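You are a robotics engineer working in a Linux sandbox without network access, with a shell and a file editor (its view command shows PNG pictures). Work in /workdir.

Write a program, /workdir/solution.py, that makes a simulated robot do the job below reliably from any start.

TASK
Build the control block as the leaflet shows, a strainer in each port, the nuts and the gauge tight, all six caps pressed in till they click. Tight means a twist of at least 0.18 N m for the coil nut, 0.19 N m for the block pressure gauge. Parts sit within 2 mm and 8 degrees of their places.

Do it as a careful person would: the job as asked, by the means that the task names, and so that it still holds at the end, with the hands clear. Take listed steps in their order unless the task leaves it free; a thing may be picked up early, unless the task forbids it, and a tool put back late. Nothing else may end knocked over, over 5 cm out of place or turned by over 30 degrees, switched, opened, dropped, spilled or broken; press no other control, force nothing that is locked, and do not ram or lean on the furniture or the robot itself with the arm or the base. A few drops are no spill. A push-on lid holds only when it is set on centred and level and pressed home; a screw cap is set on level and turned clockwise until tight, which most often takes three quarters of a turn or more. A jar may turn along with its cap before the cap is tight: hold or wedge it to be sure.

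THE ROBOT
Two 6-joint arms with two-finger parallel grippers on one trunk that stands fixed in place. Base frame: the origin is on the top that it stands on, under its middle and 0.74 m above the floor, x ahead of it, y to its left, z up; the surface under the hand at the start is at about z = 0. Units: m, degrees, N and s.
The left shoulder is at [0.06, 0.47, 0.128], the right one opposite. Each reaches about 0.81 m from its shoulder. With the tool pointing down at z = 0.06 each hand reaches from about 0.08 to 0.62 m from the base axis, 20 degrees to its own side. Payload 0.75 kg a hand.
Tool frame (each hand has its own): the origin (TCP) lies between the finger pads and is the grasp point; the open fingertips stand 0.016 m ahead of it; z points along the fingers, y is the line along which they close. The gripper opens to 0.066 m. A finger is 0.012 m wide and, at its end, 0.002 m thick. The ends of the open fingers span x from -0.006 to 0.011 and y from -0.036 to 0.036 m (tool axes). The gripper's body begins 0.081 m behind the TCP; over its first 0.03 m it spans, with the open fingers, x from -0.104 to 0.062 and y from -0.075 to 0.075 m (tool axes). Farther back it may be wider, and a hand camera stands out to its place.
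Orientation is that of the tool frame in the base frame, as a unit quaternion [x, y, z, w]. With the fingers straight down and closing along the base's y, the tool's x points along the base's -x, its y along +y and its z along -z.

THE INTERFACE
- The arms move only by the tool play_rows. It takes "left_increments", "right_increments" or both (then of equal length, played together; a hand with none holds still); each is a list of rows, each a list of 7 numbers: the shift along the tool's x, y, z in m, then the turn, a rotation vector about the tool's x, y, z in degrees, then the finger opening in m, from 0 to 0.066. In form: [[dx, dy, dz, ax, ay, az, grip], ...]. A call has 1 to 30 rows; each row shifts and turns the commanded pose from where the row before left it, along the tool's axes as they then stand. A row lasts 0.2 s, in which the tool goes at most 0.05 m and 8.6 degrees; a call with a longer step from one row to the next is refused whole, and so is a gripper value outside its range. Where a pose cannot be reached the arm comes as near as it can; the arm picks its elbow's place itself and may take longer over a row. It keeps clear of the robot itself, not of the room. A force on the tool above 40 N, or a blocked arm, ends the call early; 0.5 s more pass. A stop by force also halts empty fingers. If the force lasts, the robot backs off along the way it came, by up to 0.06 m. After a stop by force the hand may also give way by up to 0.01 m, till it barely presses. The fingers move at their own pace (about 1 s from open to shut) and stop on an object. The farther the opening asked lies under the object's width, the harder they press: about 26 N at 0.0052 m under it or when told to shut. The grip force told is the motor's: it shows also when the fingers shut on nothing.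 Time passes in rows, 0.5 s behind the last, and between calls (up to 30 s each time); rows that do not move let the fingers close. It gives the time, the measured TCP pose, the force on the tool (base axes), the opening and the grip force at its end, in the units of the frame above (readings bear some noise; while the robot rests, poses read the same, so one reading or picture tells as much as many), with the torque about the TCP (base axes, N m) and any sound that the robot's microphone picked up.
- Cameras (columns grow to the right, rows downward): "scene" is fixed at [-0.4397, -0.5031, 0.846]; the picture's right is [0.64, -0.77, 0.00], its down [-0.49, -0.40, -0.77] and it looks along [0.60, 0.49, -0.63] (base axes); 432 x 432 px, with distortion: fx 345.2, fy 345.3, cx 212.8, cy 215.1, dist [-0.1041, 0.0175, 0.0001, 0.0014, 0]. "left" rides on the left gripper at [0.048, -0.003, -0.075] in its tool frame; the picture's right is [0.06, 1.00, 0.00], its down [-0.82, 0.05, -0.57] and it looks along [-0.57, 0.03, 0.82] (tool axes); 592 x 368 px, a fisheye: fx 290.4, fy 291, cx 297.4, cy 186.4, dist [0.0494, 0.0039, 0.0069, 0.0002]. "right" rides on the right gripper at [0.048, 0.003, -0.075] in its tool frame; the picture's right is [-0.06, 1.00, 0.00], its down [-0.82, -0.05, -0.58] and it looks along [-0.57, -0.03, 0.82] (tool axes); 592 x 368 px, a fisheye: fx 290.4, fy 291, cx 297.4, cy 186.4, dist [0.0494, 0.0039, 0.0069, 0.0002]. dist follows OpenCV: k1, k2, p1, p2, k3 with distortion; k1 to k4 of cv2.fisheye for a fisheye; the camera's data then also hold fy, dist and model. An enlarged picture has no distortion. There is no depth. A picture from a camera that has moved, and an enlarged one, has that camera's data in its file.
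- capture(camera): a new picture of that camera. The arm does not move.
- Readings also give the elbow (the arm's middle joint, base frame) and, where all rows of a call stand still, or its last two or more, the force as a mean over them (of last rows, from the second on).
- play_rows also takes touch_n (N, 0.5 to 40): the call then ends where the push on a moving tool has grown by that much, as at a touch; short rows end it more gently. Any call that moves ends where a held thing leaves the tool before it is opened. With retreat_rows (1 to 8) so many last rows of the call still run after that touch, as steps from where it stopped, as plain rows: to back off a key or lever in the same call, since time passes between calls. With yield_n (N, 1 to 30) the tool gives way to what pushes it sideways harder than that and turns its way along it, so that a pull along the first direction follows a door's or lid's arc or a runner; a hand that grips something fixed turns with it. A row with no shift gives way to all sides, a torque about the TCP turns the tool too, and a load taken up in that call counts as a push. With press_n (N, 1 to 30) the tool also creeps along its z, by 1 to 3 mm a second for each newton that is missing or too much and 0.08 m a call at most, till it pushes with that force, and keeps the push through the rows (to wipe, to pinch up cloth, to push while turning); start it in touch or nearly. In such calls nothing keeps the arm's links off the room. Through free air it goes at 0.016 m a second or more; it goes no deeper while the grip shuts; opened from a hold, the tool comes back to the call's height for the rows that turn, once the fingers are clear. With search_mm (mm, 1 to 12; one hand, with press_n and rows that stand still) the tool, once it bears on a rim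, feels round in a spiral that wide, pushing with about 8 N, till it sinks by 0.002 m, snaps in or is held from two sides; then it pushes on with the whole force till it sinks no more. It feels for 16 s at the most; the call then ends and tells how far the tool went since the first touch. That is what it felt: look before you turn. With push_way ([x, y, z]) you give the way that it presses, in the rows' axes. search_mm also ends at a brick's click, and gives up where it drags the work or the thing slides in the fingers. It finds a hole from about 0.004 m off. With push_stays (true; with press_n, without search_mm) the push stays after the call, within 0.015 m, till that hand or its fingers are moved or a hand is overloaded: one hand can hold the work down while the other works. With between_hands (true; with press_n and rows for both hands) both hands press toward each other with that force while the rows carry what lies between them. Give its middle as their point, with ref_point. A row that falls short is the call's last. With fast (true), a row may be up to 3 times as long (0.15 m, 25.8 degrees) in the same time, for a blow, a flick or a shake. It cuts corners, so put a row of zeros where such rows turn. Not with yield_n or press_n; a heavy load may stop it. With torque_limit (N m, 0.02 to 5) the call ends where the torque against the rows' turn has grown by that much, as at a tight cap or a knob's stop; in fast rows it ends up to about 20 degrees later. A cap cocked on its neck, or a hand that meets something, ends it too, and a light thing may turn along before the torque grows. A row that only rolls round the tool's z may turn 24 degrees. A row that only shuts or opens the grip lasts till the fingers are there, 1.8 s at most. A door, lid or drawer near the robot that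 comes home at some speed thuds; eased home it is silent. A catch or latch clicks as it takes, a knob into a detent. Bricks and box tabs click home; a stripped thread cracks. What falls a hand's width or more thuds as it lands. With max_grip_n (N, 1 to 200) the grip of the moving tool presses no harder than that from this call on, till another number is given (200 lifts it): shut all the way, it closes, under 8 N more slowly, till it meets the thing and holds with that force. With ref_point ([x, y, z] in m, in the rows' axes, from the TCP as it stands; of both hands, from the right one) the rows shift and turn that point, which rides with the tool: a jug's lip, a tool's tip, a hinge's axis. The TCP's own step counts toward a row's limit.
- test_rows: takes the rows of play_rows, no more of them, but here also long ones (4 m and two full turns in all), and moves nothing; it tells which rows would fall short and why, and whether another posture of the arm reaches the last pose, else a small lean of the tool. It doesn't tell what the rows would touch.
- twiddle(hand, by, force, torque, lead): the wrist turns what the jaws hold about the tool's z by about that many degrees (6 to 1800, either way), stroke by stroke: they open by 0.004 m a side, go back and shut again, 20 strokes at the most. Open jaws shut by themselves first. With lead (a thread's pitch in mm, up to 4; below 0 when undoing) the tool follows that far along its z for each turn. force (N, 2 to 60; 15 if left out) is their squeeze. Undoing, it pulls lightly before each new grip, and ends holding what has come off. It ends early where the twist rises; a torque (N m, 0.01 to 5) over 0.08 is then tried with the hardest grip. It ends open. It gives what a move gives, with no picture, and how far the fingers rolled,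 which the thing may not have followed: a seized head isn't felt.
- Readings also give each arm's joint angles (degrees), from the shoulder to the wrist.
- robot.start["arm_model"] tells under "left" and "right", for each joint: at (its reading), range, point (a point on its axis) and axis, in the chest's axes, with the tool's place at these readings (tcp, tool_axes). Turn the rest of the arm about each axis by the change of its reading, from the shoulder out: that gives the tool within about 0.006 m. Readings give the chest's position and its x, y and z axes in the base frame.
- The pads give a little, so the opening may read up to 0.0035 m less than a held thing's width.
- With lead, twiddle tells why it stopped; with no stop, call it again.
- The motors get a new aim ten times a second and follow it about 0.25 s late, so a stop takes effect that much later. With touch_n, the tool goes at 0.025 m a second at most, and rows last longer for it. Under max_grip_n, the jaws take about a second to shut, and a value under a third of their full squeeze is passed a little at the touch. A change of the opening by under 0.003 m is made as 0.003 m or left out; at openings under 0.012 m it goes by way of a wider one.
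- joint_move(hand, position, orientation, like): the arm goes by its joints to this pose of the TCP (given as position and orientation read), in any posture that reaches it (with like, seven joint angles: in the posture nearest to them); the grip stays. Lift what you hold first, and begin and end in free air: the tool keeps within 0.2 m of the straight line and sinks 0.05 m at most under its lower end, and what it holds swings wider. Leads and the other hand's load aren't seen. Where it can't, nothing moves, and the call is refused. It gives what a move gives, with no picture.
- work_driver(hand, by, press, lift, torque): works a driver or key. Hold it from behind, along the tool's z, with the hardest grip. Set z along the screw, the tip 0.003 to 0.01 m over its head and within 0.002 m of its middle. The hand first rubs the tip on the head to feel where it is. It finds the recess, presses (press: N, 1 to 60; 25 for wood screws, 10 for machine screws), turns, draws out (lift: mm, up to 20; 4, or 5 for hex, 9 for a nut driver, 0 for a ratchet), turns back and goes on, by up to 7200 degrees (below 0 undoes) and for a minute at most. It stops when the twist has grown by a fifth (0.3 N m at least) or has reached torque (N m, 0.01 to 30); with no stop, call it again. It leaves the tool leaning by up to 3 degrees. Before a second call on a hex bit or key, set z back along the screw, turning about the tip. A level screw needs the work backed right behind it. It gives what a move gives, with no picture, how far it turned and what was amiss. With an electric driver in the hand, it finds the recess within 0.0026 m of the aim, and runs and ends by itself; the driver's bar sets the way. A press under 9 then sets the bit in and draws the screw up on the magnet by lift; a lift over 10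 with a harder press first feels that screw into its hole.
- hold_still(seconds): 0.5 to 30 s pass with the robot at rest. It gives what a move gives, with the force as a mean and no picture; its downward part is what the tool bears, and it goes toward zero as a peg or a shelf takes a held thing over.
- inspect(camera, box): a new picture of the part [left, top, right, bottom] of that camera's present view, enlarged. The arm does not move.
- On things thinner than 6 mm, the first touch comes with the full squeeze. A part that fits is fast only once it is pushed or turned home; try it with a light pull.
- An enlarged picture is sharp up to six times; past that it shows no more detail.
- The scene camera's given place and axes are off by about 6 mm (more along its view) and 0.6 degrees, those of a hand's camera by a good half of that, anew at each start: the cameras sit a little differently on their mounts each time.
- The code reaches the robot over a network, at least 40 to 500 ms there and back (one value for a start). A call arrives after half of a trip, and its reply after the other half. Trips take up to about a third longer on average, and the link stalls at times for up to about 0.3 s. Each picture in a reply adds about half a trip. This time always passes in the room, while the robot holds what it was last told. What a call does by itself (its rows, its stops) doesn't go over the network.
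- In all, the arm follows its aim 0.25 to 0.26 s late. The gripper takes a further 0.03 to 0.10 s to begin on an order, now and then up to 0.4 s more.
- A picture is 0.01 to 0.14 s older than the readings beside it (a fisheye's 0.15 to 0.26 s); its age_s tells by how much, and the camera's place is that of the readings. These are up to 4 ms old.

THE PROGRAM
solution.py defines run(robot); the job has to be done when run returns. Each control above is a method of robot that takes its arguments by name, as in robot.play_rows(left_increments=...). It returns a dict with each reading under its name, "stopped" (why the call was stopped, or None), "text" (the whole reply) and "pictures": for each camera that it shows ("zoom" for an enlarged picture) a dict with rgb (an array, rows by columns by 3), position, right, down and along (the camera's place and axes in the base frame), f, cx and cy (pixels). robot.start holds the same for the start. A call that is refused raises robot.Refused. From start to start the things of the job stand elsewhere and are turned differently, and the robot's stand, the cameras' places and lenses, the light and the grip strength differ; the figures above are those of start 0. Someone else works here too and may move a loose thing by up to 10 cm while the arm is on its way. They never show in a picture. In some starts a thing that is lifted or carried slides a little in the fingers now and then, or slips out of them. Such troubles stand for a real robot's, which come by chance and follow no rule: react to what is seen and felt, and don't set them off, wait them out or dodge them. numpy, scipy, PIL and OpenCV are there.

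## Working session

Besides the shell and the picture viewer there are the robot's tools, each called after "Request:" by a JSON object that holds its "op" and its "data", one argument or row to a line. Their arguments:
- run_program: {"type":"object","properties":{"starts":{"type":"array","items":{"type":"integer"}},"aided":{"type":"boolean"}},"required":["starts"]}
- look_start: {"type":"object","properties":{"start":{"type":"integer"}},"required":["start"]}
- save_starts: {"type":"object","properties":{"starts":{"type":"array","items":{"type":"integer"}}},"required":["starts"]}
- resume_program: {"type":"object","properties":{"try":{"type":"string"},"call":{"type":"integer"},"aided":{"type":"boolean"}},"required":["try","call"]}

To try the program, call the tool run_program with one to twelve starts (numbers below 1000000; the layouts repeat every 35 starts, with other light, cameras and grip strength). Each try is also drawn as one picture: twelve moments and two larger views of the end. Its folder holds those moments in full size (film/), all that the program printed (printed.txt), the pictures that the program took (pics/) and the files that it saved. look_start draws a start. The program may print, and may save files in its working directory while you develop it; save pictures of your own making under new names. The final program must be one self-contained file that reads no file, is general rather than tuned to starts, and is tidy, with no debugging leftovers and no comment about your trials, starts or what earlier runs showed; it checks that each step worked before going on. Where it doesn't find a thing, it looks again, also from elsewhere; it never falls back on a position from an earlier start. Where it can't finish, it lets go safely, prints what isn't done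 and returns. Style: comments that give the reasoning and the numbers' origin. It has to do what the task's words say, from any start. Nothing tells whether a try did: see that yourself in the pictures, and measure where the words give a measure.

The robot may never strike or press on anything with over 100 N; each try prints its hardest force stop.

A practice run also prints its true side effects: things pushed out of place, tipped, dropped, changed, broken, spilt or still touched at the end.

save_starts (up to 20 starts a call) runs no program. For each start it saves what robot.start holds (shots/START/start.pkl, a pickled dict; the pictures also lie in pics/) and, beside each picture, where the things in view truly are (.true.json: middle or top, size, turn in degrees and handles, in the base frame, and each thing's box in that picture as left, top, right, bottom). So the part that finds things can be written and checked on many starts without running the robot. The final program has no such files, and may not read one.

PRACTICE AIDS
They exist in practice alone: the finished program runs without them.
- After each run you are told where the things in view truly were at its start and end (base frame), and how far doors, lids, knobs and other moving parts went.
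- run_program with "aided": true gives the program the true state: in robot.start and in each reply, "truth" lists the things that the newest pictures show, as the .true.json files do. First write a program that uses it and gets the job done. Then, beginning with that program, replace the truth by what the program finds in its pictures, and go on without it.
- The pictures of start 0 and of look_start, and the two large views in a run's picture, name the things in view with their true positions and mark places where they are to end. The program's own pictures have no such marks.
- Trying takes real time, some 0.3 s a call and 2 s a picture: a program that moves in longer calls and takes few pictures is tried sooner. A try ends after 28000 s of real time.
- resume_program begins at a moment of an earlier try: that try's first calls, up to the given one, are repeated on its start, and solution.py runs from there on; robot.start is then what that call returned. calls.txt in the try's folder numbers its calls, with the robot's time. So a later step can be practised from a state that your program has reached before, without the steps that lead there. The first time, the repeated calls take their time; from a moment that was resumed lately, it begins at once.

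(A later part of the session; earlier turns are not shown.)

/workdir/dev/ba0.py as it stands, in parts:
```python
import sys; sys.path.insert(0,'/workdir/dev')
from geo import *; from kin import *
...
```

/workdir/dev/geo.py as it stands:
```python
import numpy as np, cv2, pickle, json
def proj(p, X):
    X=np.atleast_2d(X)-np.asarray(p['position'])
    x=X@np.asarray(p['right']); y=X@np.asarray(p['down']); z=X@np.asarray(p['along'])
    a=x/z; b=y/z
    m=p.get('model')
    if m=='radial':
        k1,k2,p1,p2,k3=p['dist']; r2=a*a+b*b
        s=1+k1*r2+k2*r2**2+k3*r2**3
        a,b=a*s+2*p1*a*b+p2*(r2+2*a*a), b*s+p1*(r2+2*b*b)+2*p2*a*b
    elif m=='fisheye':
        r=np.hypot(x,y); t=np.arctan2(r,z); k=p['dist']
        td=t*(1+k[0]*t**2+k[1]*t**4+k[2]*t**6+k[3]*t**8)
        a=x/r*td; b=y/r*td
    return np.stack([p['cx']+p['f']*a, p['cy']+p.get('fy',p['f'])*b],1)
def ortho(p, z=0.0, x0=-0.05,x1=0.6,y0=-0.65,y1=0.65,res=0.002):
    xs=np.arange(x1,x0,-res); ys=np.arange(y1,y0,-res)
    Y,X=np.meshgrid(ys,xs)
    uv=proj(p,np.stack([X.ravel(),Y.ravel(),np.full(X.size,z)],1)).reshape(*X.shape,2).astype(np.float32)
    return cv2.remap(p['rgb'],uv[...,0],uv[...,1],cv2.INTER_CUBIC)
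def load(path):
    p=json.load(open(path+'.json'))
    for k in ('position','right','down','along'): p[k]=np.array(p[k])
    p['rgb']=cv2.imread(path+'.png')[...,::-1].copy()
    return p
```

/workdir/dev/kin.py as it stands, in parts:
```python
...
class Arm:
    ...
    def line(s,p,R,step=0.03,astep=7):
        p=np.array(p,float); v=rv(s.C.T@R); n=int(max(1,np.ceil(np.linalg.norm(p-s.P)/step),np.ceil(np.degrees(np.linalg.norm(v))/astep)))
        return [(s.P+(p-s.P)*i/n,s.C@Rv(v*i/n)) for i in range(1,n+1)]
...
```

Request:
{"op": "run_program", "data": {
  "starts": [2],
  "aided": true
}}

```text
start 2: the program ran to its end; ended at 34 s after 32 calls; force stops 0; side effects: none; picture: runs/005_start2/film.png
truly, at the start (base frame, m): coil spacer middle [0.081, 0.049, 0.005], turned 117.0 degrees; valve coil middle [0.352, 0.28, 0.022], turned -152.0 degrees; port strainer middle [0.413, 0.119, 0.011], turned -99.0 degrees; coil spacer middle [0.216, 0.096, 0.005], turned 148.0 degrees; valve coil middle [0.252, 0.368, 0.022], turned 60.0 degrees; port strainer middle [0.138, 0.073, 0.011], turned 159.0 degrees; coil spacer middle [0.27, 0.535, 0.005], turned 59.0 degrees; valve coil middle [0.433, 0.523, 0.022], turned 19.0 degrees; port strainer middle [0.447, -0.064, 0.011], turned -7.0 degrees; coil nut middle [0.238, 0.189, 0.007], turned -116.0 degrees; terminal cap middle [0.422, 0.059, 0.01], turned -38.0 degrees; block port cap middle [0.401, -0.089, 0.012], turned -136.0 degrees; coil nut middle [0.264, 0.305, 0.007], turned 172.0 degrees; terminal cap middle [0.225, -0.119, 0.01], turned 1.0 degrees; block port cap middle [0.113, -0.241, 0.012], turned -104.0 degrees; coil nut middle [0.127, 0.279, 0.007], turned 157.0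 degrees
truly, at the end (base frame, m): coil spacer middle [0.081, 0.049, 0.005], turned 117.0 degrees; valve coil middle [0.352, 0.28, 0.022], turned -152.0 degrees; port strainer middle [0.413, 0.119, 0.011], turned -99.0 degrees; coil spacer middle [0.216, 0.096, 0.005], turned 148.0 degrees; valve coil middle [0.252, 0.368, 0.022], turned 60.0 degrees; port strainer middle [0.138, 0.073, 0.011], turned 159.0 degrees; coil spacer middle [0.27, 0.535, 0.005], turned 59.0 degrees; valve coil middle [0.433, 0.523, 0.022], turned 19.0 degrees; port strainer middle [0.447, -0.064, 0.011], turned -7.0 degrees; coil nut middle [0.238, 0.189, 0.007], turned -116.0 degrees; terminal cap middle [0.422, 0.059, 0.01], turned -38.0 degrees; block port cap middle [0.401, -0.089, 0.012], turned -136.0 degrees; coil nut middle [0.264, 0.305, 0.007], turned 172.0 degrees; terminal cap middle [0.225, -0.119, 0.01], turned 1.0 degrees; block port cap middle [0.113, -0.241, 0.012], turned -104.0 degrees; coil nut middle [0.127, 0.279, 0.007], turned 157.0 degrees
real 29.369856119155884
```

```bash
cd /workdir; cat > dev/t1.py <<'EOF'
import sys; sys.path.insert(0,'/workdir/dev')
from geo import *; from kin import *
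log=pickle.load(open('runs/005_start2/log.pkl','rb'))
pics=[e for e in log if 'pic' in e and e['h']=='scene']
out=[]
for e,ax in zip(pics,(1,1,0,0,1,1)):
    res=0.0004
    zs=np.arange(-0.22,0.03,res); us=np.arange(-0.125,0.125,res)
    U,Z=np.meshgrid(us,zs)
    X=e['p']+Z.ravel()[:,None]*e['R'][:,2]+U.ravel()[:,None]*e['R'][:,ax]
    uv=proj(e['pic'],X).reshape(*U.shape,2).astype(np.float32)
    im=cv2.remap(e['pic']['rgb'],uv[...,0],uv[...,1],cv2.INTER_CUBIC)[...,::-1]
    im=((im/255.)**0.6*255).astype(np.uint8).copy()
    for k in range(-12,13,2):
        x=int((k*0.01+0.125)/res); cv2.line(im,(x,0),(x,8),(0,0,255),1); cv2.putText(im,str(k),(x-8,20),0,0.4,(0,0,255),1)
        for m in range(-22,3,2): cv2.circle(im,(x,int((m*0.01+0.22)/res)),1,(0,255,255),-1)
    for m in range(-20,3,2):
        y=int((m*0.01+0.22)/res); cv2.putText(im,str(m),(0,y+4),0,0.4,(0,0,255),1)
    cv2.putText(im,'xy'[ax]+' w=%.3f'%e['w'],(30,45),0,0.6,(0,0,255),2)
    out.append(im)
cv2.imwrite('tmp/a.png',np.vstack([np.hstack(out[:3]),np.hstack(out[3:])]))
EOF
python3 dev/t1.py
```

```text
(no output)
```

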